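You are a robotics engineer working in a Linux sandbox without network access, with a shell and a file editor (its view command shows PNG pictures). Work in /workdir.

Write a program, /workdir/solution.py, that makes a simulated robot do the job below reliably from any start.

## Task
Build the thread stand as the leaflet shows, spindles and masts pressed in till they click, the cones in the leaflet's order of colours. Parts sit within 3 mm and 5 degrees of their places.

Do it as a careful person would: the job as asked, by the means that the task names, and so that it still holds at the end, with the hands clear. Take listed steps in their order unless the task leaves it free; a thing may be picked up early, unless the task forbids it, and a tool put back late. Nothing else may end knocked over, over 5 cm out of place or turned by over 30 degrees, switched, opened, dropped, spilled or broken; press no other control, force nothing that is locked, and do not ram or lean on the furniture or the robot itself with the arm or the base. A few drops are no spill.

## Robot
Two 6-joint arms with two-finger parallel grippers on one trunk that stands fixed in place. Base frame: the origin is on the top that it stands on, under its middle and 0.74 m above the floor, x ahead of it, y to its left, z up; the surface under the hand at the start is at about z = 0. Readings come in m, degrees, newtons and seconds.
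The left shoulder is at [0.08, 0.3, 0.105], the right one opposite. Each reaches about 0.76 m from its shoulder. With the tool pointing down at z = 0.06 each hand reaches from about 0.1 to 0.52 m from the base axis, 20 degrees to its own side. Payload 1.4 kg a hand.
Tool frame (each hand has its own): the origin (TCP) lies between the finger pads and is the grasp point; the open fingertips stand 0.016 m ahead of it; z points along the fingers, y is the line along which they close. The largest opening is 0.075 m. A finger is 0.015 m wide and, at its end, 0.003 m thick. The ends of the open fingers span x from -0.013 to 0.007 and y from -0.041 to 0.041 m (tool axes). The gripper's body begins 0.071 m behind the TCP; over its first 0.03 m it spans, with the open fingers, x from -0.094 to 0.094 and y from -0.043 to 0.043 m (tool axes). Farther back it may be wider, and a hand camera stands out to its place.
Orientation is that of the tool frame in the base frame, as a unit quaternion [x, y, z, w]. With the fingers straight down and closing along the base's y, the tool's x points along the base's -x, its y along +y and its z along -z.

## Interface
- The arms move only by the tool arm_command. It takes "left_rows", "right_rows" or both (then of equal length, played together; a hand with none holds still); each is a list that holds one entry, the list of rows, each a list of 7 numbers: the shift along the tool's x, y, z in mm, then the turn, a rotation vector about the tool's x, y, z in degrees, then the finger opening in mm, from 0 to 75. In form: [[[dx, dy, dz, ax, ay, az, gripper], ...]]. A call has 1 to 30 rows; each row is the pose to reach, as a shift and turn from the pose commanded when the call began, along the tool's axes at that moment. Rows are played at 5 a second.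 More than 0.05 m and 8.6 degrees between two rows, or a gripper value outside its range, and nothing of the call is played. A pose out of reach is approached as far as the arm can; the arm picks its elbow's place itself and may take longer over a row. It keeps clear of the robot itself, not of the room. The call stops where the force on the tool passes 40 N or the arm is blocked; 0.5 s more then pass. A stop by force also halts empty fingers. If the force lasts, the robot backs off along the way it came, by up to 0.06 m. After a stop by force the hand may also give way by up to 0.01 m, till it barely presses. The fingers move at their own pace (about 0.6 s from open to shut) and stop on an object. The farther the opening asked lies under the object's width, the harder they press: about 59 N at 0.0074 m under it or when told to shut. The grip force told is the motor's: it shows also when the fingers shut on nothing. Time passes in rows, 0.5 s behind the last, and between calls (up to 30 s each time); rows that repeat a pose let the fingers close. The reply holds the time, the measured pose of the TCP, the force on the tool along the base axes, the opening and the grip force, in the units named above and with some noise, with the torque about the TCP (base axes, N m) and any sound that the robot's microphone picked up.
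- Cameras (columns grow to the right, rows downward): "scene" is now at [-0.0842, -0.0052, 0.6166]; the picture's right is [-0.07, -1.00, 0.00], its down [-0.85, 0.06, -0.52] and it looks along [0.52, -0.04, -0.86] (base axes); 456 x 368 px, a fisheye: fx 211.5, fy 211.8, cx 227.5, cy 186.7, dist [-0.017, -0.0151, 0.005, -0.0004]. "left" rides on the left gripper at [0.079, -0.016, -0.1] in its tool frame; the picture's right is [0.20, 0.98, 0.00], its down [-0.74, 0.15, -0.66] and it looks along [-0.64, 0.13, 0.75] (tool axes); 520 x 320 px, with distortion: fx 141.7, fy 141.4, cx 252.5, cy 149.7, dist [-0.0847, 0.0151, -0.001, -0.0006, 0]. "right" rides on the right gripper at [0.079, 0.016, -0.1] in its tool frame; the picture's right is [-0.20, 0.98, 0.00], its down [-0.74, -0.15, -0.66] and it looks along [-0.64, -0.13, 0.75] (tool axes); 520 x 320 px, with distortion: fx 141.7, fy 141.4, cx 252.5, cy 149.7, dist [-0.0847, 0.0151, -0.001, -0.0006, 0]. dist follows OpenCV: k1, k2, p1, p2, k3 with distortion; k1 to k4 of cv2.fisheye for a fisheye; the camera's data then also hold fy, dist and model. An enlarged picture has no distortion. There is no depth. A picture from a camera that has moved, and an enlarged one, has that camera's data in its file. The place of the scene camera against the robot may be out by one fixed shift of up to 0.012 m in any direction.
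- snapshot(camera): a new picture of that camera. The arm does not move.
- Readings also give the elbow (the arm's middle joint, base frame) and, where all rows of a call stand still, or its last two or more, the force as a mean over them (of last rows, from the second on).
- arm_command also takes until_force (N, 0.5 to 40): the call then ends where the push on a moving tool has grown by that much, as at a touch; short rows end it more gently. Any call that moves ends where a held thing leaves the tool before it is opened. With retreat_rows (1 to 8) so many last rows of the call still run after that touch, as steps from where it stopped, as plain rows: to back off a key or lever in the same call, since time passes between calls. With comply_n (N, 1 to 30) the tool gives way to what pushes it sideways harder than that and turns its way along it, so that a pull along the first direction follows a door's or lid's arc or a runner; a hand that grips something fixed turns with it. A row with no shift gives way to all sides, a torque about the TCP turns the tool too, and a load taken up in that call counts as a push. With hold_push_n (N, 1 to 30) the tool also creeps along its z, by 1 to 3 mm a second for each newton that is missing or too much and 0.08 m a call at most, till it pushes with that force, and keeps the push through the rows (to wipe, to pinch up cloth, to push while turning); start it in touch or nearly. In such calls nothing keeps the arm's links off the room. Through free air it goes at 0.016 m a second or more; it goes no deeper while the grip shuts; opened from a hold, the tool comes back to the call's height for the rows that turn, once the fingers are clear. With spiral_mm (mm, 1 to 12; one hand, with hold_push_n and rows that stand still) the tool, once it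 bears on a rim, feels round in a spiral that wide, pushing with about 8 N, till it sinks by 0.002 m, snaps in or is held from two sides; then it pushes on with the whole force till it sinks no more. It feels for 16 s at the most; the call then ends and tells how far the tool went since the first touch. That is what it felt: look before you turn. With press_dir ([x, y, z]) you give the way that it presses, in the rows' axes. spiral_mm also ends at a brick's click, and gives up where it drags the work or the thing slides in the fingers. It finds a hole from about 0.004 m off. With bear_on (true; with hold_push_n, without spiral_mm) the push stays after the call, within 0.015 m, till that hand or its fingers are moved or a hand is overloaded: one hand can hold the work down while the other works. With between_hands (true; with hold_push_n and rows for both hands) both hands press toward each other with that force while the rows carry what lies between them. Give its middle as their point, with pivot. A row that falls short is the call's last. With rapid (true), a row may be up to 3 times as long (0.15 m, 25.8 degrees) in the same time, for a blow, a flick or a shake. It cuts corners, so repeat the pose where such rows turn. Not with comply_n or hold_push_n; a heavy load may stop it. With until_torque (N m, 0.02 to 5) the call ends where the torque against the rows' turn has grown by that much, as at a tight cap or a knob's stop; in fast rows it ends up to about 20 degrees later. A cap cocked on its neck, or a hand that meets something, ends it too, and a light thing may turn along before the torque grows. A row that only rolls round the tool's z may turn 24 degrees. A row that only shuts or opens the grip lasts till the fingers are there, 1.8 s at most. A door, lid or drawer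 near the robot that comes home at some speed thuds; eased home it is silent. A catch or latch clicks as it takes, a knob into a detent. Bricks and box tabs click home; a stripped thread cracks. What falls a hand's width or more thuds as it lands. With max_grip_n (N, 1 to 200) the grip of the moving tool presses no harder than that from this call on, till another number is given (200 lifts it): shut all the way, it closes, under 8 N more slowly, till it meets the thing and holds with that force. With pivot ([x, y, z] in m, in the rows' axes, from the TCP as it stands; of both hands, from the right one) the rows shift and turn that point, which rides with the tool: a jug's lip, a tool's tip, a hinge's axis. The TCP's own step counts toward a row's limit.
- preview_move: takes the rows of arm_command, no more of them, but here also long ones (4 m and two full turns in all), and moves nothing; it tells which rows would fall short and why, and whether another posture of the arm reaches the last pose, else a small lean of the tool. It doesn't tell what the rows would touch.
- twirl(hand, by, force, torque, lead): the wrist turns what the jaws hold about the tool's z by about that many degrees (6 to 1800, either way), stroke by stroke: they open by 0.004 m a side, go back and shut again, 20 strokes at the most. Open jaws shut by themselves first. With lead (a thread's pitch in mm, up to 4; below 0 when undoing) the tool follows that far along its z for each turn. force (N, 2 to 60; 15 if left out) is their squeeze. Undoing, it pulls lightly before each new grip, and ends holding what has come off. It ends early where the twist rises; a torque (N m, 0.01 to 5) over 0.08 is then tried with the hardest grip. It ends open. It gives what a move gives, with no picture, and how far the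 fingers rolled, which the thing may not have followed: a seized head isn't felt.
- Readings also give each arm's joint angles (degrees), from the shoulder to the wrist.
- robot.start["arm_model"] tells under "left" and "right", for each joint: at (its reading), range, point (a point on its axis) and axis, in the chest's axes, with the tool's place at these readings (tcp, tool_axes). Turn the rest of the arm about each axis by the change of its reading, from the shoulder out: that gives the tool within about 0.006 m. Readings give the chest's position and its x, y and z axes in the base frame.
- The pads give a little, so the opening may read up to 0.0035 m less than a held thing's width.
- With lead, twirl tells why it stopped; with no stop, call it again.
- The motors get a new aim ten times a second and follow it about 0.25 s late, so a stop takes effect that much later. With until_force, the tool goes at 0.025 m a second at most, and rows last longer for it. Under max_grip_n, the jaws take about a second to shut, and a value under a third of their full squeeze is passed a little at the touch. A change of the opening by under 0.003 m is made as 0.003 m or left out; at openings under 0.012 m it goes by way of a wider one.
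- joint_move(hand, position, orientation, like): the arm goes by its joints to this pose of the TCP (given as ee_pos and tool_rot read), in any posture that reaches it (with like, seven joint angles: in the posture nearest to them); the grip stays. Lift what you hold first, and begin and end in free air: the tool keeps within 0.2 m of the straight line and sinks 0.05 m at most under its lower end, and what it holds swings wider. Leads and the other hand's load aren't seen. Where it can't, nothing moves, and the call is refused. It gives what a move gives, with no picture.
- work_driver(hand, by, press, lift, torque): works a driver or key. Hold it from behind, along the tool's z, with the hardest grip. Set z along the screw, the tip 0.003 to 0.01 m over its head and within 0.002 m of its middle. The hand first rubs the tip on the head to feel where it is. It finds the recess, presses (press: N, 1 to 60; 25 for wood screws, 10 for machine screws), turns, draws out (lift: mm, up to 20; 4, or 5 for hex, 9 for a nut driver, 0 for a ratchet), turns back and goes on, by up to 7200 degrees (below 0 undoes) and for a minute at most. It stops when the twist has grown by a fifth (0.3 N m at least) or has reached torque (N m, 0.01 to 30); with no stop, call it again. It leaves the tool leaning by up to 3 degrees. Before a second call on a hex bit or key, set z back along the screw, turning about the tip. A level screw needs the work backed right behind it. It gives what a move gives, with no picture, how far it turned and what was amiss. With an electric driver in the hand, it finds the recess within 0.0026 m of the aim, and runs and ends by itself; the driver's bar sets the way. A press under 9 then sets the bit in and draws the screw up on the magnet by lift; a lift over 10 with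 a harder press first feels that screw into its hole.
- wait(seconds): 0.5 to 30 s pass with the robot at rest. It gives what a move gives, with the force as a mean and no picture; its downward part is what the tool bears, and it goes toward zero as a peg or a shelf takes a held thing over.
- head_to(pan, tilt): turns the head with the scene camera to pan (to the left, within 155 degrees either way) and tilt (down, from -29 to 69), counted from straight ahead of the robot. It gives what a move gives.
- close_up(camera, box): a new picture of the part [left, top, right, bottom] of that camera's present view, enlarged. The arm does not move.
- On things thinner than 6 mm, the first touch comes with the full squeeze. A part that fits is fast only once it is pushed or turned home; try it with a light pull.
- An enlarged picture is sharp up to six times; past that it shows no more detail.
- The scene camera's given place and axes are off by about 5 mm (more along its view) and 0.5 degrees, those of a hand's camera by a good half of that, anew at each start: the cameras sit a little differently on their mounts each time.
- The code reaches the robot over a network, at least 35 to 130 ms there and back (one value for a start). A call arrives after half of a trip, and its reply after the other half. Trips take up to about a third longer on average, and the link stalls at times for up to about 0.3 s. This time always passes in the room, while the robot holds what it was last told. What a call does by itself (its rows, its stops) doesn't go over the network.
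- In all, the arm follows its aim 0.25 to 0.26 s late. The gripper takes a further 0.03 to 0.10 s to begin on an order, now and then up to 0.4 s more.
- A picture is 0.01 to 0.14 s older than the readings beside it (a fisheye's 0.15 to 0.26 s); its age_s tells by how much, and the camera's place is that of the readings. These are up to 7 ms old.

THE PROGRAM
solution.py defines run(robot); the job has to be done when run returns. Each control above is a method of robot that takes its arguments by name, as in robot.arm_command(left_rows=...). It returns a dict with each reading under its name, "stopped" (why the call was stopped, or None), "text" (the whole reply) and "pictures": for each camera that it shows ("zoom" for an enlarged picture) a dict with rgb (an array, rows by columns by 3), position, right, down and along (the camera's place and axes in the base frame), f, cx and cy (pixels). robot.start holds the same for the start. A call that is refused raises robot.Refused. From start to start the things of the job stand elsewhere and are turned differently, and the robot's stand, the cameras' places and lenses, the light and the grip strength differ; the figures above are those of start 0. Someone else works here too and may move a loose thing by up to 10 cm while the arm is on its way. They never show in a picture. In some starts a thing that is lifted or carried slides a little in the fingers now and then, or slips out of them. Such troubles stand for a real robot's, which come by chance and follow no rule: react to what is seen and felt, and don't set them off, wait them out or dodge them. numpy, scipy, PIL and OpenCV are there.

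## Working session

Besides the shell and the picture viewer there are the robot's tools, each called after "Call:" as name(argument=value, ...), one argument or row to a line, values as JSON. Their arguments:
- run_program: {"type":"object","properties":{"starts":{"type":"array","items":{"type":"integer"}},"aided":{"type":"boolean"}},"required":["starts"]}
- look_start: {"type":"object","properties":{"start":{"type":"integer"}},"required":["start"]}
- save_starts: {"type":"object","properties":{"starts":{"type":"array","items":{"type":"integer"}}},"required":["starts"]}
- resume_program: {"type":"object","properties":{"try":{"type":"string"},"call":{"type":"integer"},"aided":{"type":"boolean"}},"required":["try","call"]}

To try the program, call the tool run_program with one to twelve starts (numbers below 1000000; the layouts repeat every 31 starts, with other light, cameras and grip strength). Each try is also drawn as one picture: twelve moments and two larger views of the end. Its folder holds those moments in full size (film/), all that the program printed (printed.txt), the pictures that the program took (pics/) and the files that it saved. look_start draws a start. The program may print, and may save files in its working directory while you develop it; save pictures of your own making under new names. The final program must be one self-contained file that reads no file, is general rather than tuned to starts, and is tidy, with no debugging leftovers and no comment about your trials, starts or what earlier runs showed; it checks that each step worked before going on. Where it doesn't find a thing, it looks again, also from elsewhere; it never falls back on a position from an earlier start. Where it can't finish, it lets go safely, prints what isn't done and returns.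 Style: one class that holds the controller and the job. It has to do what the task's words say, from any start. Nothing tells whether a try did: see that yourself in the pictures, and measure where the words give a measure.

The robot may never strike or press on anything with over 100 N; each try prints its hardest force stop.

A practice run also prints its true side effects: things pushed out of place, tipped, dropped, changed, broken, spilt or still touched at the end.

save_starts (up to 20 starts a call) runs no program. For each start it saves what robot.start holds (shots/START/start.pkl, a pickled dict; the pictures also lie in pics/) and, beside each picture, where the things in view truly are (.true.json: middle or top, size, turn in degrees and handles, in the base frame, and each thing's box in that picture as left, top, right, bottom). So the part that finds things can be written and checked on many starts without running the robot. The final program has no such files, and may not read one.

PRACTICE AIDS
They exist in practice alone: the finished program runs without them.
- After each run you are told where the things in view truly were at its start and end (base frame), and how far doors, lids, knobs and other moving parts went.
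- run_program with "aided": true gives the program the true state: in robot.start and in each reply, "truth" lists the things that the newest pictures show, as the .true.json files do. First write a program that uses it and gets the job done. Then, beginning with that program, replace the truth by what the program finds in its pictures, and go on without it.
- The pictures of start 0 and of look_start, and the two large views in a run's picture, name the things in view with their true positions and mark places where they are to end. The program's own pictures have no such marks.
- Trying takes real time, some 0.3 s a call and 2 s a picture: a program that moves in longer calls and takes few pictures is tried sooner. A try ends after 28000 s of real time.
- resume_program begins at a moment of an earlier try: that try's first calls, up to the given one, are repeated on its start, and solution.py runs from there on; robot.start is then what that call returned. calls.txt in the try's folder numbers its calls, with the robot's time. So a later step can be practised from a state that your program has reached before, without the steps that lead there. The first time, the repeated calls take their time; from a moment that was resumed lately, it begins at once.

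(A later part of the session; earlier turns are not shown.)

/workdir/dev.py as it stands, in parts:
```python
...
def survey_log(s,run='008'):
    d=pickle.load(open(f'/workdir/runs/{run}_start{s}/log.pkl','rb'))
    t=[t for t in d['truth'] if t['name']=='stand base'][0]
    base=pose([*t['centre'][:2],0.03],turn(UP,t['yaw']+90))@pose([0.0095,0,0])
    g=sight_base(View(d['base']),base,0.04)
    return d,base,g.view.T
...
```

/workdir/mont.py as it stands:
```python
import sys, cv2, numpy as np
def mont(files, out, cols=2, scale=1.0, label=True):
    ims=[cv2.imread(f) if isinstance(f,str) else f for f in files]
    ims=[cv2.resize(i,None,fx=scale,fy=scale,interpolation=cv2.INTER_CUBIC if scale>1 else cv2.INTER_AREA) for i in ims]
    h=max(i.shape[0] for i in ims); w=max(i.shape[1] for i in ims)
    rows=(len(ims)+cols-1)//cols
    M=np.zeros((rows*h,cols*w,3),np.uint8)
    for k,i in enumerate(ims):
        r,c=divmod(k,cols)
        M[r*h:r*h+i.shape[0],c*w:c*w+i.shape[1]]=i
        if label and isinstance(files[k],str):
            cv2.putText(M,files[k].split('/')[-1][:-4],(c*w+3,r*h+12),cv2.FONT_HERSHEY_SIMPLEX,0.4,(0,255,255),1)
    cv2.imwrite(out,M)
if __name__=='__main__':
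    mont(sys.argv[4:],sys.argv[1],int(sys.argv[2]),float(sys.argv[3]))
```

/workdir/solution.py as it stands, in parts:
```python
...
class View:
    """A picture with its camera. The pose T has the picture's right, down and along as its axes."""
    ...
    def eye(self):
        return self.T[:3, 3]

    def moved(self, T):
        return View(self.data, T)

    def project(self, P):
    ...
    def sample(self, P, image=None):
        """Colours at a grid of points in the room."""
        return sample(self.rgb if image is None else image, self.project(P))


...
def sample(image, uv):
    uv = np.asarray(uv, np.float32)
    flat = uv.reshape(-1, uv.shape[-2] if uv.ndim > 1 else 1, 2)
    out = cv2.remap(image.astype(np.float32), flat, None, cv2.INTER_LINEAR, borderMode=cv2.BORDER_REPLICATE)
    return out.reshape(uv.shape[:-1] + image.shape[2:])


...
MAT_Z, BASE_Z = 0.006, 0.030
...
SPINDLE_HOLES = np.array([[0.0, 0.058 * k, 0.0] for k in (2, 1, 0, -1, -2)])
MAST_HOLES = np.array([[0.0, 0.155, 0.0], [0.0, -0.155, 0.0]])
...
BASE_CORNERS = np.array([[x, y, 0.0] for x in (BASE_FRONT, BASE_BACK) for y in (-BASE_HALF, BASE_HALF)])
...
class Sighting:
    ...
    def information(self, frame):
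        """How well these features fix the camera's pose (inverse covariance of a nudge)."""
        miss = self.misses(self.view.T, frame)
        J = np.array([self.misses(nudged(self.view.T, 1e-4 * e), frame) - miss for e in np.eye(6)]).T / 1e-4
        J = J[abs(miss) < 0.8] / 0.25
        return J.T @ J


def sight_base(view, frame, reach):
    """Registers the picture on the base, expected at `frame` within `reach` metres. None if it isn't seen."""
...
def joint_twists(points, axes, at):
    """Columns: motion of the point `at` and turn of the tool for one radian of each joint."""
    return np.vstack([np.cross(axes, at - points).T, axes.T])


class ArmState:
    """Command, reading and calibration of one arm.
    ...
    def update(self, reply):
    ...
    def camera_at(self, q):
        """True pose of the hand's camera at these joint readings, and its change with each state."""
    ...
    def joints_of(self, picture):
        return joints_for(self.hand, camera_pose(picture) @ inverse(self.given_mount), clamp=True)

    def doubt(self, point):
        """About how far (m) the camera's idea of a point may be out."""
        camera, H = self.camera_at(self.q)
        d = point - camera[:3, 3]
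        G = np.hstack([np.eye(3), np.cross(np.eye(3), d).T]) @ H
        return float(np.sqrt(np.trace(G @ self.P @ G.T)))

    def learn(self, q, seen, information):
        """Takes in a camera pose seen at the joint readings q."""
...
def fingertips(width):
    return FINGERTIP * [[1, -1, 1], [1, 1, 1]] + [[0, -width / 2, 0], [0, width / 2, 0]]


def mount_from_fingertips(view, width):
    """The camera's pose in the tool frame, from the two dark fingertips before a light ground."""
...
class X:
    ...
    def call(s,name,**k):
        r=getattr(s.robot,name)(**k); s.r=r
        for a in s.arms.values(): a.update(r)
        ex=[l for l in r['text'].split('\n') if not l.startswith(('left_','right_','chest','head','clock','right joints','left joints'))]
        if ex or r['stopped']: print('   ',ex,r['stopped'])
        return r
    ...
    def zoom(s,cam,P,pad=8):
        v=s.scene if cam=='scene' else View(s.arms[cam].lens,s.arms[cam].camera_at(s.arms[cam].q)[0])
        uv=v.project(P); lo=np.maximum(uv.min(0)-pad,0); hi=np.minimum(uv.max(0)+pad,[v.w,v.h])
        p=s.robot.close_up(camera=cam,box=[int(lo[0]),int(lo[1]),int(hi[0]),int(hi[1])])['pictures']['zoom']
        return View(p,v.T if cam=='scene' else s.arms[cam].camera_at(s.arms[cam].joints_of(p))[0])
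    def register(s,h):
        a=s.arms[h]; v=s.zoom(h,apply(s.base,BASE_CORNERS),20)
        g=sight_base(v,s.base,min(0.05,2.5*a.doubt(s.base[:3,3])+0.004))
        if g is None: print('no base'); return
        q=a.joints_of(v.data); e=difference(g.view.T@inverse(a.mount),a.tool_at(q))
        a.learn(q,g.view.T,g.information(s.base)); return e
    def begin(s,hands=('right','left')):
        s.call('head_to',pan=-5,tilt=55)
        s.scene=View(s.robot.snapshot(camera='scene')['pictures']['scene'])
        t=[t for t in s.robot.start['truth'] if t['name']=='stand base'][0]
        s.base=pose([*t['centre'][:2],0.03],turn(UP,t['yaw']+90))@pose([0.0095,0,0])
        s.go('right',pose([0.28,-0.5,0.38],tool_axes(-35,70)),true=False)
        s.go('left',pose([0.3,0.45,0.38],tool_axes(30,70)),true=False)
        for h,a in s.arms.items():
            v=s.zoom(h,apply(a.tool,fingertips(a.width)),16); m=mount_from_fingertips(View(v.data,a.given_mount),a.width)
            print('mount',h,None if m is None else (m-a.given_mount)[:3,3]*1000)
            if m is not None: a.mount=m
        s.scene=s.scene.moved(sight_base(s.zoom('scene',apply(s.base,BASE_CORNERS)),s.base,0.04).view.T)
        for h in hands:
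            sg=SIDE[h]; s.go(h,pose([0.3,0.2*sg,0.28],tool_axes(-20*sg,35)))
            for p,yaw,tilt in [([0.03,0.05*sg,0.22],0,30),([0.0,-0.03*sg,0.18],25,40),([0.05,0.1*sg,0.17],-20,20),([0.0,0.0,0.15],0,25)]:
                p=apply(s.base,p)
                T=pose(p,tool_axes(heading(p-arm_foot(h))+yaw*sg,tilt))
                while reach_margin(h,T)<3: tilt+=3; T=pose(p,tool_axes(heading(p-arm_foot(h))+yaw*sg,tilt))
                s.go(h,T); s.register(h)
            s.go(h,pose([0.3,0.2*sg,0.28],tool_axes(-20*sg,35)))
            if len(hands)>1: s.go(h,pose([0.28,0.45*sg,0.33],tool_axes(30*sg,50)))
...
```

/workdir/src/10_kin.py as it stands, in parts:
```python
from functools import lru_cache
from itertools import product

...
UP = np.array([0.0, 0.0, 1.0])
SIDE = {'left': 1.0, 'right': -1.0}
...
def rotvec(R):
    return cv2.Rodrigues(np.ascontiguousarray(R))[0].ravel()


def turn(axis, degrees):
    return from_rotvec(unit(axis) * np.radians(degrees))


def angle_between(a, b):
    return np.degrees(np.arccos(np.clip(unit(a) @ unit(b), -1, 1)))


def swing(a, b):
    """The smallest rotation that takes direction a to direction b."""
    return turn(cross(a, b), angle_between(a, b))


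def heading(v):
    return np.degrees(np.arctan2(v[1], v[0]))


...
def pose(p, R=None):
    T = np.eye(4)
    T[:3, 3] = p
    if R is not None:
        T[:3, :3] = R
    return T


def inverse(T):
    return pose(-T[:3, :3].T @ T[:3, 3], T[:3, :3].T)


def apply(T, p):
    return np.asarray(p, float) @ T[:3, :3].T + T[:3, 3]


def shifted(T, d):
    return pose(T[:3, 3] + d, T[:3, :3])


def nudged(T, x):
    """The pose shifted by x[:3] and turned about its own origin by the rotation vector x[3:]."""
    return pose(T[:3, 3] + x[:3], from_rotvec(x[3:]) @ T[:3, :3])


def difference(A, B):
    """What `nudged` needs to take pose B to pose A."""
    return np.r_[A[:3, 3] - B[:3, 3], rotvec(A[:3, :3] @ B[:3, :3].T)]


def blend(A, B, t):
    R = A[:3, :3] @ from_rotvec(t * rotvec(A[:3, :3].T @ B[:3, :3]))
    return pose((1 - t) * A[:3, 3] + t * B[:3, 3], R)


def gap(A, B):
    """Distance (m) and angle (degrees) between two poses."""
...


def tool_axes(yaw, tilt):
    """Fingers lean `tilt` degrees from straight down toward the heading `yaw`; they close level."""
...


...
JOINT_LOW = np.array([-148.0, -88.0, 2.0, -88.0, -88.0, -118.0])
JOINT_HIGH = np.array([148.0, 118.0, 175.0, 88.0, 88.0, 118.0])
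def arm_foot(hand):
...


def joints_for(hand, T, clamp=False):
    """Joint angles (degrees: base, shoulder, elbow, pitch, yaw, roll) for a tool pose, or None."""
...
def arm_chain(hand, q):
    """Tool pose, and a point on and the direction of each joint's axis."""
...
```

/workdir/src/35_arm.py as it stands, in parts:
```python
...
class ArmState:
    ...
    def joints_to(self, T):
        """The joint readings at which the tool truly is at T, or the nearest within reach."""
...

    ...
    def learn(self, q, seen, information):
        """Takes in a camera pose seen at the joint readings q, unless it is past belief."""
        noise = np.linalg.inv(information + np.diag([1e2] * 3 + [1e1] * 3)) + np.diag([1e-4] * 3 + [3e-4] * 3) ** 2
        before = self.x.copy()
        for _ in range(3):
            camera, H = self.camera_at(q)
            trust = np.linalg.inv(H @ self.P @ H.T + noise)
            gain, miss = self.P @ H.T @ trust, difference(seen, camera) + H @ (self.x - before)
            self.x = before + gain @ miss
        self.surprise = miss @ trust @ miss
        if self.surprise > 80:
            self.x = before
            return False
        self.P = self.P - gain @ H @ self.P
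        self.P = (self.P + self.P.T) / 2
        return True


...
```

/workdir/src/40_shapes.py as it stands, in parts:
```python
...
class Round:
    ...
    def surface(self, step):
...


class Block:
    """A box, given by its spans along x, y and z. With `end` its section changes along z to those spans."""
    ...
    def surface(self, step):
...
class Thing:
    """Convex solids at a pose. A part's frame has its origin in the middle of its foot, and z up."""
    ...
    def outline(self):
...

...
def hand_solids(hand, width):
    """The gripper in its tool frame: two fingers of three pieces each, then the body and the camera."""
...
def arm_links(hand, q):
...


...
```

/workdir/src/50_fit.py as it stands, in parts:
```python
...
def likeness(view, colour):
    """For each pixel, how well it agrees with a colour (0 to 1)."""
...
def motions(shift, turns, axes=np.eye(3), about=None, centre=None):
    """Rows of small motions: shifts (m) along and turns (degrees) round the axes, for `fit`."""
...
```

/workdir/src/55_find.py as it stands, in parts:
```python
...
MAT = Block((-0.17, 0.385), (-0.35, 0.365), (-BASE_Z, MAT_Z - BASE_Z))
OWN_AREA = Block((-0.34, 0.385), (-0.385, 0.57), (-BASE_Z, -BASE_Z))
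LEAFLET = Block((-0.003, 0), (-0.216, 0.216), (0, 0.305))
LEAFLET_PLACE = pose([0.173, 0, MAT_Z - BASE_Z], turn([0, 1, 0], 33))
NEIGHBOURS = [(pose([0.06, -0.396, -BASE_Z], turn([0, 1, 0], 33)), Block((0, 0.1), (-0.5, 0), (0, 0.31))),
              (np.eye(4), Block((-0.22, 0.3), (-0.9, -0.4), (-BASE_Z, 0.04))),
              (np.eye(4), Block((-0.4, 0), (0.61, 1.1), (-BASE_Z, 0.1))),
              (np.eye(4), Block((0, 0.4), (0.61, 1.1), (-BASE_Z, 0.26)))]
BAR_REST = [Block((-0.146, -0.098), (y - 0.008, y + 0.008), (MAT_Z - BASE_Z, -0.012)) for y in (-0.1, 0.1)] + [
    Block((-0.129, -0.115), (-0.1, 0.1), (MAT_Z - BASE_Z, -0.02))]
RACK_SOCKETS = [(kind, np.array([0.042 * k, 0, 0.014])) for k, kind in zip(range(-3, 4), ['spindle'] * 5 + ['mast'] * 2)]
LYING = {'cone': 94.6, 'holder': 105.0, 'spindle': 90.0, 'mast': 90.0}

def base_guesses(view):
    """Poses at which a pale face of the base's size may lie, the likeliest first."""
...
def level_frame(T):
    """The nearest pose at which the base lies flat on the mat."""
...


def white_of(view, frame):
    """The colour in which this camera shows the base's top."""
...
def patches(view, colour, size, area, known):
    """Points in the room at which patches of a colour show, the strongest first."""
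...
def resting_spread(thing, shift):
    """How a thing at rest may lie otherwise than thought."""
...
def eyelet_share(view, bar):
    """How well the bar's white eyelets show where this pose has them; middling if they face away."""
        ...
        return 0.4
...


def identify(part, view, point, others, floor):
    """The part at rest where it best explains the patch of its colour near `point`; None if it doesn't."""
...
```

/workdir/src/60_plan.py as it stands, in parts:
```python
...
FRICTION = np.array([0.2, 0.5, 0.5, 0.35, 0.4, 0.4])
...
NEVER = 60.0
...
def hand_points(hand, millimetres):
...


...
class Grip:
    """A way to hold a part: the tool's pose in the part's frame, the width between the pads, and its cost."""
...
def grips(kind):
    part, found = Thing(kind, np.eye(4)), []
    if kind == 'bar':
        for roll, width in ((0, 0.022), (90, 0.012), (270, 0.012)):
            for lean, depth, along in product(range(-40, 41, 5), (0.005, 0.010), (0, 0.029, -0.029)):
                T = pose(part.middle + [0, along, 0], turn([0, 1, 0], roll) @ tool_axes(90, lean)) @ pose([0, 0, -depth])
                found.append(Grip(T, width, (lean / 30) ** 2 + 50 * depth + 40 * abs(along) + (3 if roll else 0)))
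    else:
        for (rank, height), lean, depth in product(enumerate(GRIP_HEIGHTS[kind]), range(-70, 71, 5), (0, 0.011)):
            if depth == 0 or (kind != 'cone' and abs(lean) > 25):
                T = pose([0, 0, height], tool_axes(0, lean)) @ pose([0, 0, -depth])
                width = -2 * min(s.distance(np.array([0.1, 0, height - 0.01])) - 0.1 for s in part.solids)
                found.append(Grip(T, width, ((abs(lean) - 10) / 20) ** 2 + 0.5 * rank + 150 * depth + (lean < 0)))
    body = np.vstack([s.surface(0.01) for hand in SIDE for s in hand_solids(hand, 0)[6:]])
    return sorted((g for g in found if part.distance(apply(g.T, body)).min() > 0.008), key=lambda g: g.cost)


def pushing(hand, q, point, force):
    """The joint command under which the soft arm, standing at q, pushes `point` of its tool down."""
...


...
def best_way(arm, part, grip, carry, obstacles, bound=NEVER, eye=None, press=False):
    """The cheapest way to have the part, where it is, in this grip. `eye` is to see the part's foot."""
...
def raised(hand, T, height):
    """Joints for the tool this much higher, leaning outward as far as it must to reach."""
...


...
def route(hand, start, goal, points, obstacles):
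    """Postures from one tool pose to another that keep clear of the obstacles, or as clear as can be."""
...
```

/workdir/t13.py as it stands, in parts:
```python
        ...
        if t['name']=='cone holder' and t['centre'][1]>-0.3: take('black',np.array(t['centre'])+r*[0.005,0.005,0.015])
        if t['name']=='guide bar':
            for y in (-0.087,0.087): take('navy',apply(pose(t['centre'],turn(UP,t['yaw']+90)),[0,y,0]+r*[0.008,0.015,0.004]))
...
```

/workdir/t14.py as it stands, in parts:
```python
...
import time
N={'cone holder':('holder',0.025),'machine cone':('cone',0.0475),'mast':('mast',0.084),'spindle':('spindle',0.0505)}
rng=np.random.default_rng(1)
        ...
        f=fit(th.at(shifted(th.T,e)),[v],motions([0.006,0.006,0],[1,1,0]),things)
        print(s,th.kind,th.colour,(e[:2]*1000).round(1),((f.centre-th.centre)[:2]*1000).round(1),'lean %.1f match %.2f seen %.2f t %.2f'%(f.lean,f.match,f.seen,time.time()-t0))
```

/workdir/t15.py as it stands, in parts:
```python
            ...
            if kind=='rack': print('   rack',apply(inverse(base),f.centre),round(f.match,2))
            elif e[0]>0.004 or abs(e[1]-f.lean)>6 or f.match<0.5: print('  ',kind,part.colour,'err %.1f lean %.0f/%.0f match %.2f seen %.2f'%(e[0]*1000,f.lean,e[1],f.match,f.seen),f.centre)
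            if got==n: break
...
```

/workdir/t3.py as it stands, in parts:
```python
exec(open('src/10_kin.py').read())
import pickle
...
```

View /workdir/view/a.png

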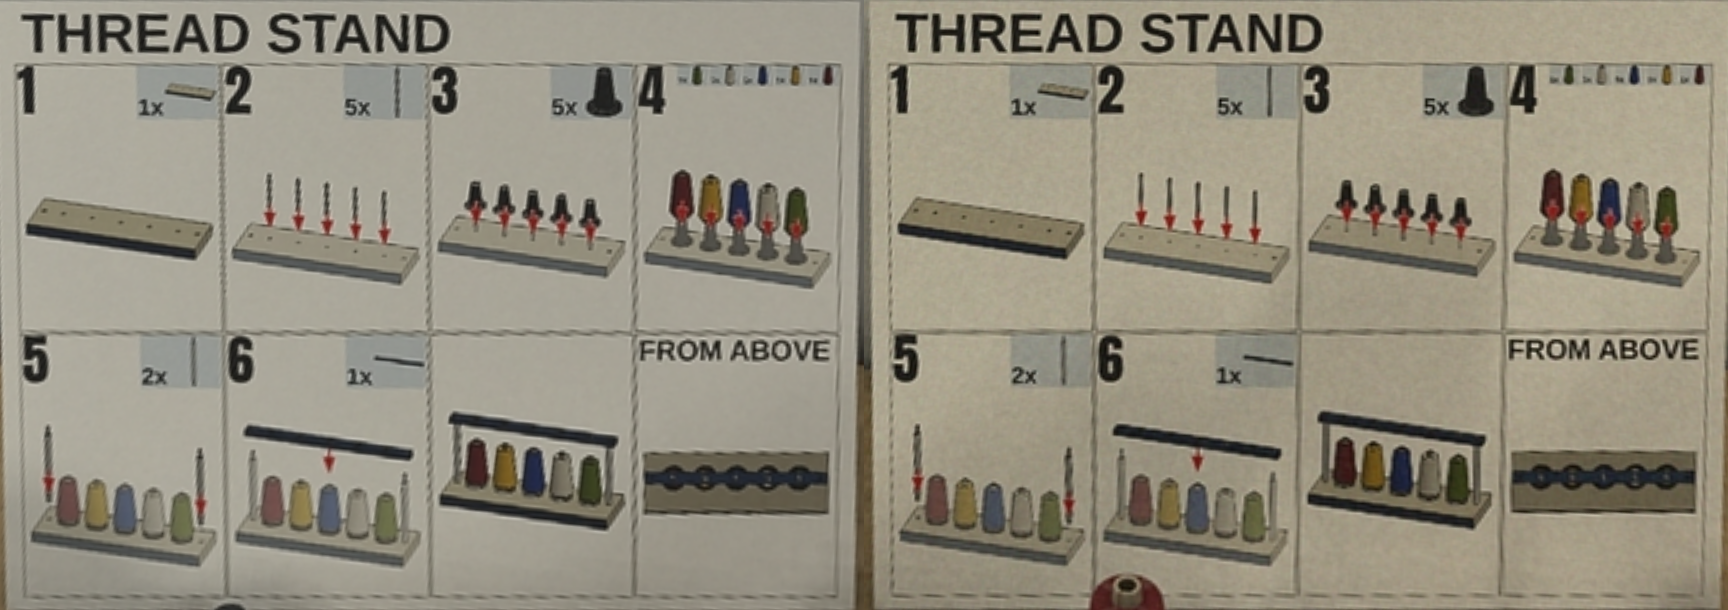

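```bash
cd /workdir && python3 - <<'EOF'
s=open('src/60_plan.py').read()
s=s.replace("width = -2 * min(s.distance(np.array([0.1, 0, height - 0.01])) - 0.1 for s in part.solids)","width = 2 * next(np.interp(height - 0.01, [s.z0, s.z1], [s.r0, s.r1])\n                                 for s in part.solids if s.z1 > height - 0.01)")
open('src/60_plan.py','w').write(s)
s=open('src/55_find.py').read()
s=s.replace("LYING = {","""LEAFLET_CONES = np.array([[[0, y - 0.0142 * k, z - 0.0021 * k] for k in range(5)]
                          for y, z in ((-0.125, 0.212), (-0.0225, 0.074))])
LYING = {""")
s+='''

def colour_order(view, leaflet):
    """The cones' colours from left to right in the leaflet's fourth step and in its finished stand, or None."""
    shifts = np.array([[0, y, z] for y, z in product(np.arange(-0.008, 0.0081, 0.001), repeat=2)])
    patch = np.array([[0, y, z] for y, z in product((-0.002, 0, 0.002), (-0.004, -0.002, 0, 0.002, 0.004))])
    P = apply(leaflet, LEAFLET_CONES[:, None, :, None] + shifts[:, None, None] + patch)
    votes = np.stack([view.sample(P, likeness(view, colour)).mean(-1) for colour in THREADS], -1)
    votes[..., THREADS.index('white')] *= 0.5
    orders = np.array(list(permutations(range(5))))
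    scores = votes[:, :, np.arange(5), orders].sum(-1).max(1).sum(0)
    second, best = np.argsort(scores)[-2:]
    return [THREADS[k] for k in orders[best]] if scores[best] > max(4.0, scores[second] + 0.4) else None
'''
open('src/55_find.py','w').write(s)
s=open('src/10_kin.py').read()
s=s.replace("from itertools import product","from itertools import permutations, product")
open('src/10_kin.py','w').write(s)
EOF
cat > src/70_job.py <<'EOF'


# ---------------------------------------------------------------- the job

class Hitch(Exception):
    """A step did not go as it should."""


class Slot:
    """A part's place on the stand: its pose in the base's frame, and how far above it the part engages."""

    def __init__(self, kind, number, hole, height, entry, colour=None):
        self.kind, self.number, self.entry, self.colour = kind, number, entry, colour or COLOUR_OF[kind]
        self.T = pose(hole + height * UP)
        self.pressed = kind in ('spindle', 'mast')
        self.done = False

    def __str__(self):
        return 'the guide bar' if self.kind == 'bar' else f'{self.kind} {self.number + 1}'

    def part(self, base):
        return Thing(self.kind, base @ self.T, colour=self.colour)


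SQUEEZE = {'spindle': 200, 'mast': 200, 'holder': 25, 'cone': 20, 'bar': 40}
PARKED = np.array([98.0, 12.0, 55.0, 80.0, 0.0, 0.0])


class Job:
    def __init__(self, robot):
        self.robot = robot
        self.arms = [ArmState(hand, robot.start) for hand in ('right', 'left')]
        self.scene = self.base = self.bench = self.rack = None
        self.fixtures, self.loose, self.slots = list(HEAD_POST), [], []
        self.clicked = False

    # ------------------------------------------------------------ moving

    def call(self, name, **arguments):
        reply = getattr(self.robot, name)(**arguments)
        for arm in self.arms:
            arm.update(reply)
        heard = [line for line in reply['text'].splitlines() if line.startswith('heard')]
        self.clicked |= any('snap' in line or 'click' in line for line in heard)
        return reply

    def play(self, arm, poses, **options):
        """Commands these poses, in rows short enough."""
        path = []
        for before, T in zip([arm.command] + poses, poses):
            distance, angle = gap(before, T)
            count = int(max(distance / 0.045, angle / 8)) + 1
            path += [blend(before, T, (k + 1) / count) for k in range(count)]
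        for first in range(0, len(path), 30):
            steps = [inverse(arm.command) @ T for T in path[first:first + 30]]
            rows = [np.r_[1000 * D[:3, 3], np.degrees(rotvec(D[:3, :3])), 1000 * arm.opening].tolist() for D in steps]
            try:
                reply = self.call('arm_command', **{arm.hand + '_rows': [rows]}, **options)
            except self.robot.Refused as refusal:
                raise Hitch(f'a move was refused: {refusal}')
            arm.command = path[first:first + 30][-1]
            if reply['stopped'] or 'out of reach' in reply['text']:
                arm.command, arm.in_step = arm.read.copy(), False
                raise Hitch(f"the {arm.hand} arm stopped: {reply['stopped'] or 'out of reach'}")

    def follow(self, arm, poses):
        """Takes the tool through these true poses; each joint's command leads by its friction."""
        q, commands = arm.q, []
        lead = joints_for(arm.hand, arm.command, clamp=True) - q
        for T in poses:
            before, q = q, arm.joints_to(T)
            lead = np.clip(np.clip(lead, -FRICTION, FRICTION) + 4 * (q - before), -FRICTION, FRICTION)
            commands.append(arm_chain(arm.hand, q + lead)[0])
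        self.play(arm, commands + commands[-1:])

    def glide(self, arm, T, step=0.012):
        """Goes straight to T."""
        start = arm.tool
        distance, angle = gap(start, T)
        count = int(max(distance / step, angle / 4)) + 1
        self.follow(arm, [blend(start, T, (k + 1) / count) for k in range(count)])

    def travel(self, arm, T):
        """Goes to T round whatever is in the way."""
        points = hand_points(arm.hand, round(1000 * max(arm.width, arm.opening)))
        if arm.held:
            points = np.vstack([points, apply(arm.held.T, arm.held.surface(0.008))])
        path = route(arm.hand, arm.tool, T, points, self.obstacles())
        self.follow(arm, [arm_chain(arm.hand, q)[0] for q in path[1:]])

    def settle(self, arm, T, points, tolerance):
        """Brings these points of the tool where pose T has them, moving as few joints as will do."""
        boost, last = np.zeros(6), np.zeros(6)
        weights = np.r_[np.tile([2 / tolerance, 2 / tolerance, 1000], len(points)), 170, 170, 125]
        for _ in range(8):
            now = arm.tool
            misses, twist = apply(T, points) - apply(now, points), difference(T, now)[3:]
            if (np.linalg.norm(misses[:, :2], axis=1).max() < tolerance and abs(misses[:, 2]).max() < 0.002
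                    and np.linalg.norm(twist) < np.radians(1)):
                return
            _, origins, axes = arm_chain(arm.hand, arm.q)
            J = np.vstack([joint_twists(origins, axes, p)[:3] for p in apply(now, points)] + [axes.T])
            J, wanted, options = np.radians(J) * weights[:, None], np.r_[misses.ravel(), twist] * weights, []
            for use in np.array(list(product((True, False), repeat=6))[:-1]):
                step = np.zeros(6)
                step[use] = np.linalg.lstsq(J[:, use], wanted, rcond=None)[0]
                options.append((((J @ step - wanted) ** 2).sum() + 0.01 * (J[:, use] ** 2).sum(), step))
            step = min(options, key=lambda option: option[0])[1]
            way, before = np.sign(step), arm.q
            boost = np.where(way == last, boost, 0)
            idle = np.clip(joints_for(arm.hand, arm.command, clamp=True) - before, -0.7 * FRICTION, 0.7 * FRICTION)
            q = before + np.where(way != 0, step + way * (FRICTION + boost), idle)
            self.play(arm, [arm_chain(arm.hand, np.clip(q, JOINT_LOW, JOINT_HIGH))[0]])
            boost, last = boost + 0.12 * ((arm.q - before) * way < 0.5 * abs(step)), way

    def set_fingers(self, arm, opening, **options):
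        arm.opening = opening
        self.play(arm, [arm.command], **options)

    def regain_step(self, arm):
        """After a stop the commanded pose is not exactly known; a joint move on the spot sets it anew."""
        T = shifted(arm.read, 0.002 * UP)
        try:
            self.call('joint_move', hand=arm.hand, position=T[:3, 3].tolist(),
                      orientation=Rot.from_matrix(T[:3, :3]).as_quat().tolist())
            arm.command, arm.in_step = T, True
        except self.robot.Refused:
            pass

    def park(self, arm):
        T = arm_chain(arm.hand, PARKED * [SIDE[arm.hand], 1, 1, 1, 1, 1])[0]
        if gap(arm.tool, T)[0] > 0.04:
            self.travel(arm, T)
        if not arm.in_step:
            self.regain_step(arm)

    # ------------------------------------------------------------ seeing

    def built(self):
        return [slot.part(self.base) for slot in self.slots if slot.done]

    def things(self, but=None):
        stand = [Thing('base', self.base)] + self.built() if self.base is not None else []
        return [t for t in stand + self.loose + ([self.rack] if self.rack else []) if t is not but]

    def obstacles(self, but=None):
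        return self.fixtures + self.things(but)

    def floor(self, point):
        """The height of what a thing at this place rests on."""
        supports = [Thing('mat', self.bench, [MAT]), Thing('base', self.base)]
        return max([0.0] + [t.outline[:, 2].max() for t in supports if t.distance(np.r_[point[:2], MAT_Z]) < 0.001])

    def zoom(self, arm, points, margin=0.0):
        """An enlarged picture of these points, by this arm's camera or, for None, by the scene camera."""
        wide = View(arm.lens, arm.camera_at(arm.q)[0]) if arm else self.scene
        points = np.array([p + d for p in points for d in margin * np.vstack([np.eye(3), -np.eye(3)])])
        points = points[(points - wide.eye) @ wide.T[:3, 2] > 0.4 * np.linalg.norm(points - wide.eye, axis=1)]
        if len(points) == 0:
            return None
        uv = np.clip(wide.project(points), 0, [wide.w, wide.h])
        box = np.r_[np.floor(uv.min(0)), np.ceil(uv.max(0))].astype(int)
        if min(box[2:] - box[:2]) < 8:
            return None
        picture = self.robot.close_up(camera=arm.hand if arm else 'scene', box=box.tolist())['pictures']['zoom']
        view = View(picture, wide.T, arm.white if arm else self.scene.white)
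        view.cover = list(HEAD_POST)
        for other in self.arms:
            solids, links = hand_solids(other.hand, other.width), arm_links(other.hand, other.q + np.degrees(other.x[:6]))
            view.cover += [Thing('robot', other.tool, solids[:7] if other is arm else solids)]
            view.cover += links[:2] if other is arm else links
        return view

    def track_base(self):
        """Finds where the base lies now, with the scene camera. Tells whether it was seen."""
        view = self.zoom(None, apply(self.base, BASE_CORNERS), 0.015)
        sighting = sight_base(view, self.base, 0.006) or sight_base(view, self.base, 0.02)
        if sighting is None or sighting.marks < 3:
            return False

        def frame(x):
            return nudged(self.base, np.array([x[0], x[1], 0, 0, 0, x[2]]))
        x = least_squares(lambda x: sighting.misses(self.scene.T, frame(x)), np.zeros(3), x_scale=0.01, loss='soft_l1',
                          f_scale=0.4).x
        if np.median(abs(sighting.misses(self.scene.T, frame(x)))) > 0.5:
            return False
        self.base = frame(x)
        return True

    def register(self, arm):
        """Lets the hand's camera see the base, to learn where the hand truly is."""
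        view = self.zoom(arm, apply(self.base, BASE_CORNERS), 0.012)
        if view is None:
            return False
        sighting = sight_base(view, self.base, min(0.05, 2.5 * arm.doubt(self.base[:3, 3]) + 0.004))
        if sighting is None or not arm.learn(arm.joints_of(view.data), sighting.view.T, sighting.information(self.base)):
            return False
        if arm.white is None:
            arm.white = white_of(sighting.view, self.base)
        return True

    def views_of(self, arm, thing, margin):
        views = [self.zoom(camera, thing.outline[::5], margin) for camera in ([arm, None] if arm else [None])]
        return [view for view in views if view]

    def look_at(self, part, arm=None):
        """The loose part as it lies now, or None if it is not there."""
        views, others = self.views_of(arm, part, 0.02), self.things(part)
        guesses = [part]
        if part.kind == 'bar' and arm:
            guesses += [part.at(part.T @ pose(part.middle, turn([0, 1, 0], roll)) @ pose(-part.middle))
                        for roll in (90, 180, 270)]
        found = [fit(guess, views, resting_spread(guess, 0.005), others) for guess in guesses]
        best = max(found, key=lambda f: f.match * (0.3 + np.mean([eyelet_share(v, f) for v in views]) if len(found) > 1 else 1))
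        return best if best.match > 0.33 else None

    def search(self, overview, arm, kind, colour, count):
        """Looks closely at each patch of the colour in the overview, till `count` such parts are known."""
        part, found = Thing(kind, np.eye(4), colour=colour), []
        count -= sum(t.kind == kind and t.colour == part.colour for t in self.things())
        printed = [t for t in self.fixtures if t.kind == 'leaflet']
        alike = [t for t in self.things() if t.colour == part.colour or t.kind == 'base' and kind != 'holder']
        area = Thing('area', self.bench, [OWN_AREA])
        for point in patches(overview, part.colour, 0.008, area, printed + alike)[:count + 4] if count > 0 else ():
            if any(t.distance(point) < 0.012 for t in found):
                continue
            view = self.zoom(arm, [point], 1.3 * part.radius + 0.01)
            thing = view and identify(part, view, point, self.things() + found, self.floor)
            if thing and area.distance(thing.centre * [1, 1, 0]) < 0.005 and min(
                    t.distance(thing.centre) for t in self.things() + found + printed) > 0.004:
                found.append(thing)
            if sum(t.match > 0.5 for t in found) >= count:
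                break
        return sorted(found, key=lambda t: -t.match)[:max(count, 0)]

    def overview(self, arm=None):
        return self.zoom(arm, apply(self.bench, OWN_AREA.surface(0.1)))

    def survey(self, arm=None):
        """Checks that the loose parts are where they were, and looks for those that are missing."""
        overview = self.overview(arm)
        if overview is None:
            return
        for part in [t for t in self.loose if t.colour != 'steel' and arm is None]:
            now = fit(part, [overview], resting_spread(part, 0.002), self.things(part), 1)
            if now.seen > 0.3 and (now.match < 0.3 or gap(now.T, part.T)[0] > 0.006):
                self.replace(part, self.look_at(part))
        for kind, colour, count in [('bar', None, 1), ('holder', None, 5)] + [('cone', c, 1) for c in THREADS]:
            self.loose += self.search(overview, arm, kind, colour, count)

    def replace(self, part, now):
        self.loose = [t for t in self.loose if t is not part] + ([now] if now else [])

    def gauge(self, arm):
        """Measures how the part lies in the fingers."""
        for widen in (1, 3):
            tool = arm.tool
            part = arm.held.at(tool @ arm.held.T)
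            spread = motions(np.array([0.002 * widen, 0.0007, 0.002 * widen]), [0.7, 2.5 * widen, 0.7], tool[:3, :3],
                             tool[:3, 3], part.centre)
            found = fit(part, self.views_of(arm, part, 0.008 * widen), spread)
            if found.match > 0.4:
                arm.held = found.at(inverse(tool) @ found.T)
                return True
        return False

    # ------------------------------------------------------------ getting ready

    def calibrate_mount(self, arm):
        """Finds how the camera sits on the hand, by the fingertips against the wall."""
        for yaw in (10, -10, 25):
            yaw *= SIDE[arm.hand]
            self.travel(arm, pose(arm_foot(arm.hand) + turn(UP, yaw) @ [0.3, 0, 0.32], tool_axes(yaw, 78)))
            view = self.zoom(arm, apply(arm.tool, fingertips(arm.width)), 0.014)
            mount = mount_from_fingertips(View(view.data, arm.given_mount), arm.width)
            if mount is not None:
                arm.mount = mount
                return

    def find_base(self):
        for pan, tilt in ((-5, 55), (15, 55), (-25, 50)):
            self.call('head_to', pan=pan, tilt=tilt)
            self.scene = View(self.robot.snapshot(camera='scene')['pictures']['scene'])
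            for guess in base_guesses(self.scene):
                sighting = sight_base(self.zoom(None, apply(guess, BASE_CORNERS), 0.03), guess, 0.04)
                if sighting and sighting.marks >= 9:
                    self.base = level_frame(self.scene.T @ inverse(sighting.view.T) @ guess)
                    self.scene = self.scene.moved(self.base @ inverse(guess) @ sighting.view.T)
                    sighting = sight_base(self.zoom(None, apply(self.base, BASE_CORNERS), 0.015), self.base, 0.006)
                    self.scene = View(self.scene.data, sighting.view.T, white_of(sighting.view, self.base))
                    return
        raise Hitch('the base is not to be seen')

    def read_leaflet(self):
        leaflet = next(t for t in self.fixtures if t.kind == 'leaflet')
        for points in (apply(leaflet.T, LEAFLET_CONES.reshape(-1, 3)), leaflet.outline):
            order = colour_order(self.zoom(None, points, 0.02), leaflet.T)
            if order:
                return order
        raise Hitch('the colours on the leaflet could not be read')

    def find_rods(self):
        racks = self.search(self.overview(), None, 'rack', None, 1)
        if not racks:
            raise Hitch('the rack is not to be seen')
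        self.rack = racks[0]
        rods = [Thing(kind, self.rack.T @ pose(socket)) for kind, socket in RACK_SOCKETS]
        self.loose += rods
        for rod in rods:
            self.replace(rod, self.look_at(rod))

    def calibrate_arm(self, arm):
        """Shows the base to the hand's camera from several sides."""
        side = SIDE[arm.hand]
        for place, yaw, tilt in (([0.0, 0.05, 0.24], 0, 35), ([0.0, -0.03, 0.19], 25, 40), ([0.05, 0.1, 0.19], -20, 25),
                                 ([0.0, 0.0, 0.16], 0, 25)):
            point = apply(self.base, np.array(place) * [1, side, 1])
            T = pose(point, tool_axes(heading(point - arm_foot(arm.hand)) + yaw * side, tilt))
            self.travel(arm, arm_chain(arm.hand, raised(arm.hand, T, 0))[0])
            self.register(arm)
        self.park(arm)
        if arm.white is None:
            raise Hitch(f'the {arm.hand} camera does not see the base')

    def prepare(self):
        for arm in self.arms:
            self.follow(arm, [arm_chain(arm.hand, raised(arm.hand, arm.tool, h))[0] for h in np.arange(0.02, 0.2, 0.025)])
            self.calibrate_mount(arm)
            self.park(arm)
        self.find_base()
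        self.bench = self.base
        self.fixtures += [Thing('ground', np.eye(4), [Block((-0.3, 1), (-1, 1), (-0.2, 0))]),
                          Thing('ground', self.bench, [MAT]), Thing('rest', self.bench, BAR_REST),
                          Thing('leaflet', self.bench @ LEAFLET_PLACE, [LEAFLET])]
        self.fixtures += [Thing('leaflet', self.bench @ T, [block]) for T, block in NEIGHBOURS]
        colours = self.read_leaflet()
        self.slots = ([Slot('spindle', k, hole, -0.019, 0.019) for k, hole in enumerate(SPINDLE_HOLES)]
                      + [Slot('holder', k, hole, 0.0, 0.082) for k, hole in enumerate(SPINDLE_HOLES)]
                      + [Slot('cone', k, hole, 0.004, 0.078, colours[k]) for k, hole in enumerate(SPINDLE_HOLES)]
                      + [Slot('mast', k, hole, -0.018, 0.018) for k, hole in enumerate(MAST_HOLES)]
                      + [Slot('bar', 0, np.zeros(3), 0.132, 0.018)])
        self.find_rods()
        self.survey()
        for arm in self.arms:
            self.calibrate_arm(arm)

    # ------------------------------------------------------------ handling

    def lift_for(self, part):
        return 0.04 * (part.T[:3, 2] if part.colour == 'steel' and part.lean < 45 else UP)

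    def way_to(self, arm, slot, grip, but=None, bound=NEVER):
        """The way to bring a part in this grip to its place on the stand."""
        if not grip.camera_below and slot.kind != 'bar':
            return None
        return best_way(arm, slot.part(self.base), grip, (slot.entry + 0.018) * UP, self.obstacles(but), bound,
                        self.scene.eye, slot.pressed)

    def plan(self, part, onward, arms):
        """The cheapest (cost, arm, grip, way to take, way to put) for a part; `onward` finds the last."""
        best, bound = None, NEVER
        for grip, arm in product(grips(part.kind), arms):
            take = grip.cost < bound and best_way(arm, part, grip, self.lift_for(part), self.obstacles(part), bound - grip.cost)
            put = take and onward(arm, grip, bound - grip.cost - take.cost)
            if put:
                bound = grip.cost + take.cost + put.cost
                best = (bound, arm, grip, take, put)
        return best

    def take(self, part, onward, plan):
        """Grips the part and lifts it. Gives the grip."""
        _, arm, grip, way, _ = plan
        for _ in range(4):
            arm.opening = way.opening
            self.travel(arm, shifted(way.T, way.free))
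            self.register(arm)
            now = self.look_at(part, arm)
            self.replace(part, now)
            if now is None:
                raise Hitch(f'a {part.kind} is not where it was')
            before, part = part, now
            if gap(before.T, part.T)[0] < 0.005 and gap(before.T, part.T)[1] < 6:
                break
            plan = self.plan(part, onward, [arm])
            if plan is None:
                raise Hitch(f'a {part.kind} has moved out of reach')
            _, arm, grip, way, _ = plan
        else:
            raise Hitch(f'a {part.kind} does not keep still')
        T = part.T @ inverse(before.T) @ way.T
        self.glide(arm, shifted(T, 0.75 * way.free))
        self.glide(arm, T)
        self.settle(arm, T, np.zeros((1, 3)), 0.0015)
        self.set_fingers(arm, 0.0, max_grip_n=SQUEEZE[part.kind])
        self.replace(part, None)
        held, across = inverse(arm.tool) @ part.T, (inverse(part.T) @ T)[:3, 1]
        R = swing(held[:3, :3] @ across, [0, 1, 0]) @ held[:3, :3]
        point = (inverse(part.T) @ T)[:3, 3]
        arm.held = part.at(pose(apply(held, point) * [1, 0, 1] - R @ point, R))
        arm.held_width = arm.width
        if not 0.5 * grip.width < arm.width < grip.width + 0.005:
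            raise Hitch(f'the fingers did not close on the {part.kind}')
        self.glide(arm, shifted(arm.tool, way.carry))
        return arm, grip

    def tool_for(self, arm, goal, near):
        """The tool's pose that puts the held part at `goal`, turned about its axis to lie nearest to `near`."""
        spin = heading((inverse(goal) @ near @ arm.held.T)[:3, 0])
        if arm.held.kind == 'bar':
            spin = 180 * round(spin / 180)
        return goal @ pose([0, 0, 0], turn(UP, spin)) @ inverse(arm.held.T)

    def guiding_points(self, arm):
        return apply(arm.held.T, MAST_HOLES if arm.held.kind == 'bar' else np.zeros((1, 3)))

    def height_over(self, arm, slot):
        return float((apply(arm.tool, self.guiding_points(arm)) - (self.base @ slot.T)[:3, 3])[:, 2].max())

    def aim(self, arm, slot, way, height):
        """Holds the part exactly over its place at this height, by sight."""
        tolerance = 0.0015 if slot.kind == 'cone' else 0.0006
        for attempt in range(5):
            self.register(arm)
            if not self.gauge(arm):
                raise Hitch(f'{slot} is not to be seen in the fingers')
            T = shifted(self.tool_for(arm, self.base @ slot.T, way.T), height * UP)
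            points = self.guiding_points(arm)
            misses = apply(T, points) - apply(arm.tool, points)
            if attempt and np.linalg.norm(misses[:, :2], axis=1).max() < 1.6 * tolerance and abs(misses[:, 2]).max() < 0.003:
                return
            if abs(misses).max() > 0.004:
                self.glide(arm, T)
            if attempt:
                self.settle(arm, T, points, tolerance)

    def press(self, arm, slot, way):
        """Pushes a rod straight down, harder and harder, till it clicks."""
        seat = self.tool_for(arm, self.base @ slot.T, way.T)
        for force in range(6, 36, 3):
            height = self.height_over(arm, slot)
            if self.clicked or height < -0.008:
                break
            q = pushing(arm.hand, arm.joints_to(shifted(seat, height * UP)), arm.held.T[:3, 3], force)
            self.play(arm, [arm_chain(arm.hand, np.clip(q, JOINT_LOW + 0.5, JOINT_HIGH - 0.5))[0]] * 2)
        self.play(arm, [blend(arm.command, arm.read, t) for t in (0.4, 0.7, 0.9)])

    def let_go(self, arm, way):
        arm.held = None
        self.set_fingers(arm, way.opening)
        self.glide(arm, shifted(arm.tool, way.free))

    def put(self, arm, slot, grip):
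        """Brings the held part to its place on the stand."""
        way = self.way_to(arm, slot, Grip(inverse(arm.held.T), grip.width))
        if way is None:
            raise Hitch(f'the place of {slot} cannot be reached in this grip')
        self.travel(arm, shifted(way.T, way.carry))
        for _ in range(4):
            self.track_base()
            self.aim(arm, slot, way, slot.entry + 0.004)
            self.clicked = False
            seat = self.tool_for(arm, self.base @ slot.T, way.T)
            self.glide(arm, shifted(seat, (slot.entry - 0.009) * UP), 0.004)
            if self.height_over(arm, slot) < slot.entry - 0.0045:
                break
            self.glide(arm, shifted(seat, (slot.entry + 0.012) * UP))
        else:
            raise Hitch(f'{slot} does not go in')
        if slot.pressed:
            self.press(arm, slot, way)
        else:
            self.glide(arm, shifted(seat, 0.001 * UP), 0.007)
        self.let_go(arm, way)
        slot.done = self.clicked or not slot.pressed

    def fill(self, slot):
        self.track_base()
        self.survey()
        parts = [t for t in self.loose if t.kind == slot.kind and t.colour == slot.colour]
        plans = []
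        for part in sorted(parts, key=lambda t: np.linalg.norm(t.centre[:2])):
            def onward(arm, grip, bound, part=part):
                return self.way_to(arm, slot, grip, part, bound)
            plan = self.plan(part, onward, self.arms)
            if plan:
                plans.append((plan, part, onward))
                if plan[0] < 4:
                    break
        if not plans:
            raise Hitch(f'no way to take {slot}')
        plan, part, onward = min(plans, key=lambda p: p[0][0])
        arm, grip = self.take(part, onward, plan)
        self.put(arm, slot, grip)
        self.park(arm)

    def run(self):
        self.prepare()
        for slot in self.slots:
            self.fill(slot)


def run(robot):
    Job(robot).run()
EOF
cat > debug.py <<'EOF'


# ======== practice only
import os,time,pickle,traceback
np.set_printoptions(precision=1,suppress=True,linewidth=220)
LOG=open('log.txt','w'); os.makedirs('dbg',exist_ok=True); NC=[0]; NP=[0]; JOB=[None]; CTX=['']
def log(*a): print('%4d'%NC[0],*a,file=LOG,flush=True)
class Rob:
    def __init__(s,r): s.r=r; s.start=r.start; s.Refused=r.Refused; s.truth=None
    def __getattr__(s,n):
        f=getattr(s.r,n)
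        def g(**k):
            NC[0]+=1; r=f(**k)
            if 'truth' in r: s.truth=r['truth']
            if n not in('close_up','snapshot'):
                ex=[l for l in r['text'].split('\n') if l and not l.startswith(('left_','right_','chest','head ','clock','right joints','left joints','stops so far'))]
                if ex or r['stopped']: log('   TEXT',ex,r['stopped'])
            return r
        return g
def _draw(view,thing,im,col):
    for s in thing.solids:
        p=apply(inverse(view.T)@thing.T,s.corners)
        if p[:,2].min()<0.01: continue
        uv=view.project(apply(thing.T,s.corners))
        cv2.polylines(im,[np.round(cv2.convexHull(uv.astype(np.float32))*16).astype(np.int32)],True,col,1,cv2.LINE_AA,4)
_fit=fit
def fit(thing,views,spread,others=(),levels=3):
    f=_fit(thing,views,spread,others,levels)
    if levels==3 and views:
        ims=[]
        for v in views:
            im=v.rgb.copy(); _draw(v,f,im,(255,0,255)); c=np.zeros((456,im.shape[1],3),np.uint8); c[:im.shape[0]]=im; ims.append(c)
        NP[0]+=1; name='dbg/%04d_%03d_%s'%(NC[0],NP[0],thing.kind)
        cv2.imwrite(name+'.jpg',np.hstack(ims)[...,::-1])
        pickle.dump((thing.kind,thing.colour,thing.T,f.T,spread,[(o.kind,o.colour,o.T) for o in others],[({k:x for k,x in v.data.items() if k!='rgb'},cv2.imencode('.png',v.rgb)[1] if KEEP else None,v.T,v.white,[(c.T,[s.corners for s in c.solids]) for c in v.cover] if KEEP else None) for v in views]),open(name+'.pkl','wb')) if KEEP else None
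        d=difference(f.T,thing.T); log('   fit',thing.kind,thing.colour,'d',d[:3]*1000,np.degrees(d[3:]),'match %.2f seen %.2f'%(f.match,f.seen),'nv',len(views),'c',f.centre*1000,'lean %.1f'%f.lean,terr(f))
    return f
KEEP=False
NAMES={'spindle':'spindle','mast':'mast','holder':'cone holder','cone':'machine cone','bar':'guide bar'}
def terr(f):
    T=JOB[0].robot.truth
    if not T or not hasattr(JOB[0],'to_true'): return ''
    c=apply(JOB[0].to_true,f.centre); L=[(np.linalg.norm(np.array(t['centre'])-c),t) for t in T if t['name']==NAMES.get(f.kind)]
    if not L: return ''
    e,t=min(L,key=lambda x:x[0]); return 'TRUE err %s tilt %s'%((c-t['centre'])*1000,t['tilt']) if e<0.04 else 'TRUE none'
def wrapm(name,pre=None,post=None):
    f=getattr(Job,name)
    def g(s,*a,**k):
        if pre: pre(s,*a,**k)
        t=time.process_time()
        try: r=f(s,*a,**k)
        except Hitch as e:
            if not getattr(e,'told',0): log('HITCH in',name,e); e.told=1
            raise
        if post: post(s,r,time.process_time()-t,*a,**k)
        return r
    setattr(Job,name,g)
def hd(T): return 'p%s hd %.0f tilt %.0f'%(T[:3,3]*1000,heading(T[:3,2]),angle_between(T[:3,2],-UP))
def pbase(s,r,t):
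    T=s.robot.truth or s.robot.start.get('truth')
    if T:
        b=[t for t in T if t['name']=='stand base'][0]; tb=pose([*b['centre'][:2],0.03],turn(UP,b['yaw']+90))@pose([0.0095,0,0]); s.to_true=tb@inverse(s.base)
    log('base',s.base[:3,3]*1000,heading(s.base[:3,0]))
wrapm('find_base',post=pbase)
wrapm('fill',pre=lambda s,slot:log('=== FILL',slot,slot.colour))
wrapm('calibrate_mount',post=lambda s,r,t,a:log('mount',a.hand,(a.mount-a.given_mount)[:3,3]*1000))
wrapm('read_leaflet',post=lambda s,r,t:log('colours',r))
wrapm('search',post=lambda s,r,t,o,a,k,c,n:[log('found',f.kind,f.colour,f.centre*1000,'lean %.0f match %.2f seen %.2f'%(f.lean,f.match,f.seen),terr(f)) for f in r])
wrapm('plan',post=lambda s,r,t,p,*a:log('plan',p.kind,p.centre*1000,'%.1fs'%t,*(['NONE'] if r is None else ['cost %.1f'%r[0],r[1].hand,'grip',r[2].T[:3,3]*1000,'| take %.1f'%r[3].cost,hd(r[3].T),'open %.0f'%(r[3].opening*1000),'| put %.1f'%r[4].cost,hd(r[4].T)])))
B0={}
wrapm('track_base',pre=lambda s:B0.update(b=s.base),post=lambda s,r,t:log('  track',r,difference(s.base,B0['b'])[[0,1,5]]*1000) if not r or abs(difference(s.base,B0['b'])).max()>0.0004 else None)
wrapm('register',pre=lambda s,a:B0.update(t=a.tool),post=lambda s,r,t,a:log('  reg',r,(a.tool-B0['t'])[:3,3]*1000,'%.0f'%getattr(a,'surprise',0)))
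wrapm('settle',pre=lambda s,*a:B0.update(n=NC[0]),post=lambda s,r,t,a,T,P,tol:log('  settle',NC[0]-B0['n'],((apply(T,P)-apply(a.tool,P))*1000).ravel()))
def pglide(s,r,t,a,T,*x):
    P=s.guiding_points(a) if a.held else np.zeros((1,3)); log('  glide',T[:3,3]*1000,'err',((apply(a.tool,P)-apply(T,P))*1000).ravel(),'F',a.force,'w %.1f'%(a.width*1000))
wrapm('glide',post=pglide)
wrapm('travel',post=lambda s,r,t,a,T:log('  travel',a.hand,hd(T),'err',(a.tool-T)[:3,3]*1000,'%.1fs'%t))
wrapm('set_fingers',post=lambda s,r,t,a,o,**k:log('  fingers %.1f'%(a.width*1000)))
_push=pushing
def ppress(s,r,t,a,*x,**k):
    if CTX[0]: sl=CTX[0]; log('   press',(apply(a.tool,s.guiding_points(a))[0]-(s.base@sl.T)[:3,3])*1000,'F',a.force,'w %.1f'%(a.width*1000))
wrapm('play',post=ppress)
wrapm('press',pre=lambda s,a,sl,*x:CTX.__setitem__(0,sl),post=lambda *a:CTX.__setitem__(0,''))
def report(job):
    r=job.robot.snapshot(camera='scene')
    if 'truth' in r:
        b=[t for t in r['truth'] if t['name']=='stand base']
        if b:
            b=b[0]; tb=pose([*b['centre'][:2],0.03],turn(UP,b['yaw']+90))@pose([0.0095,0,0])
            for t in r['truth']:
                p=apply(inverse(tb),t['centre'])
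                if abs(p[0])<0.02 and abs(p[1])<0.17: log('END',t['name'],p*1000,t['tilt'])
def run(robot):
    job=JOB[0]=Job(Rob(robot))
    try: job.run()
    except Exception: log(traceback.format_exc()); print(traceback.format_exc()[-400:])
    report(job); log('done',[str(s) for s in job.slots if not s.done])
EOF
cat > mk.sh <<'EOF'
cd /workdir; cat src/*.py > final.py; if [ "$1" = final ]; then cp final.py solution.py; else cat final.py debug.py $1 > solution.py; fi; python3 -m py_compile solution.py; wc -l final.py
EOF
sh mk.sh
cat > t18.py <<'EOF'
from dev import *
for s in [0,1,2,3,4,6,8,11,12,14,16,18]:
    d,base,C=survey_log(s); print(s,colour_order(View(d['leaflet'],C,white_of(View(d['base'],C),base)),base@LEAFLET_PLACE))
EOF
python3 t18.py
```

```text
1658 final.py
0 ['red', 'yellow', 'blue', 'white', 'green']
1 ['red', 'yellow', 'blue', 'white', 'green']
2 ['red', 'yellow', 'blue', 'white', 'green']
3 ['red', 'yellow', 'blue', 'white', 'green']
4 ['red', 'yellow', 'blue', 'white', 'green']
6 ['red', 'yellow', 'blue', 'white', 'green']
8 ['red', 'yellow', 'blue', 'white', 'green']
11 ['red', 'yellow', 'blue', 'white', 'green']
12 ['red', 'yellow', 'blue', 'white', 'green']
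14 ['red', 'yellow', 'blue', 'white', 'green']
16 ['red', 'yellow', 'blue', 'white', 'green']
18 ['red', 'yellow', 'blue', 'white', 'green']
```

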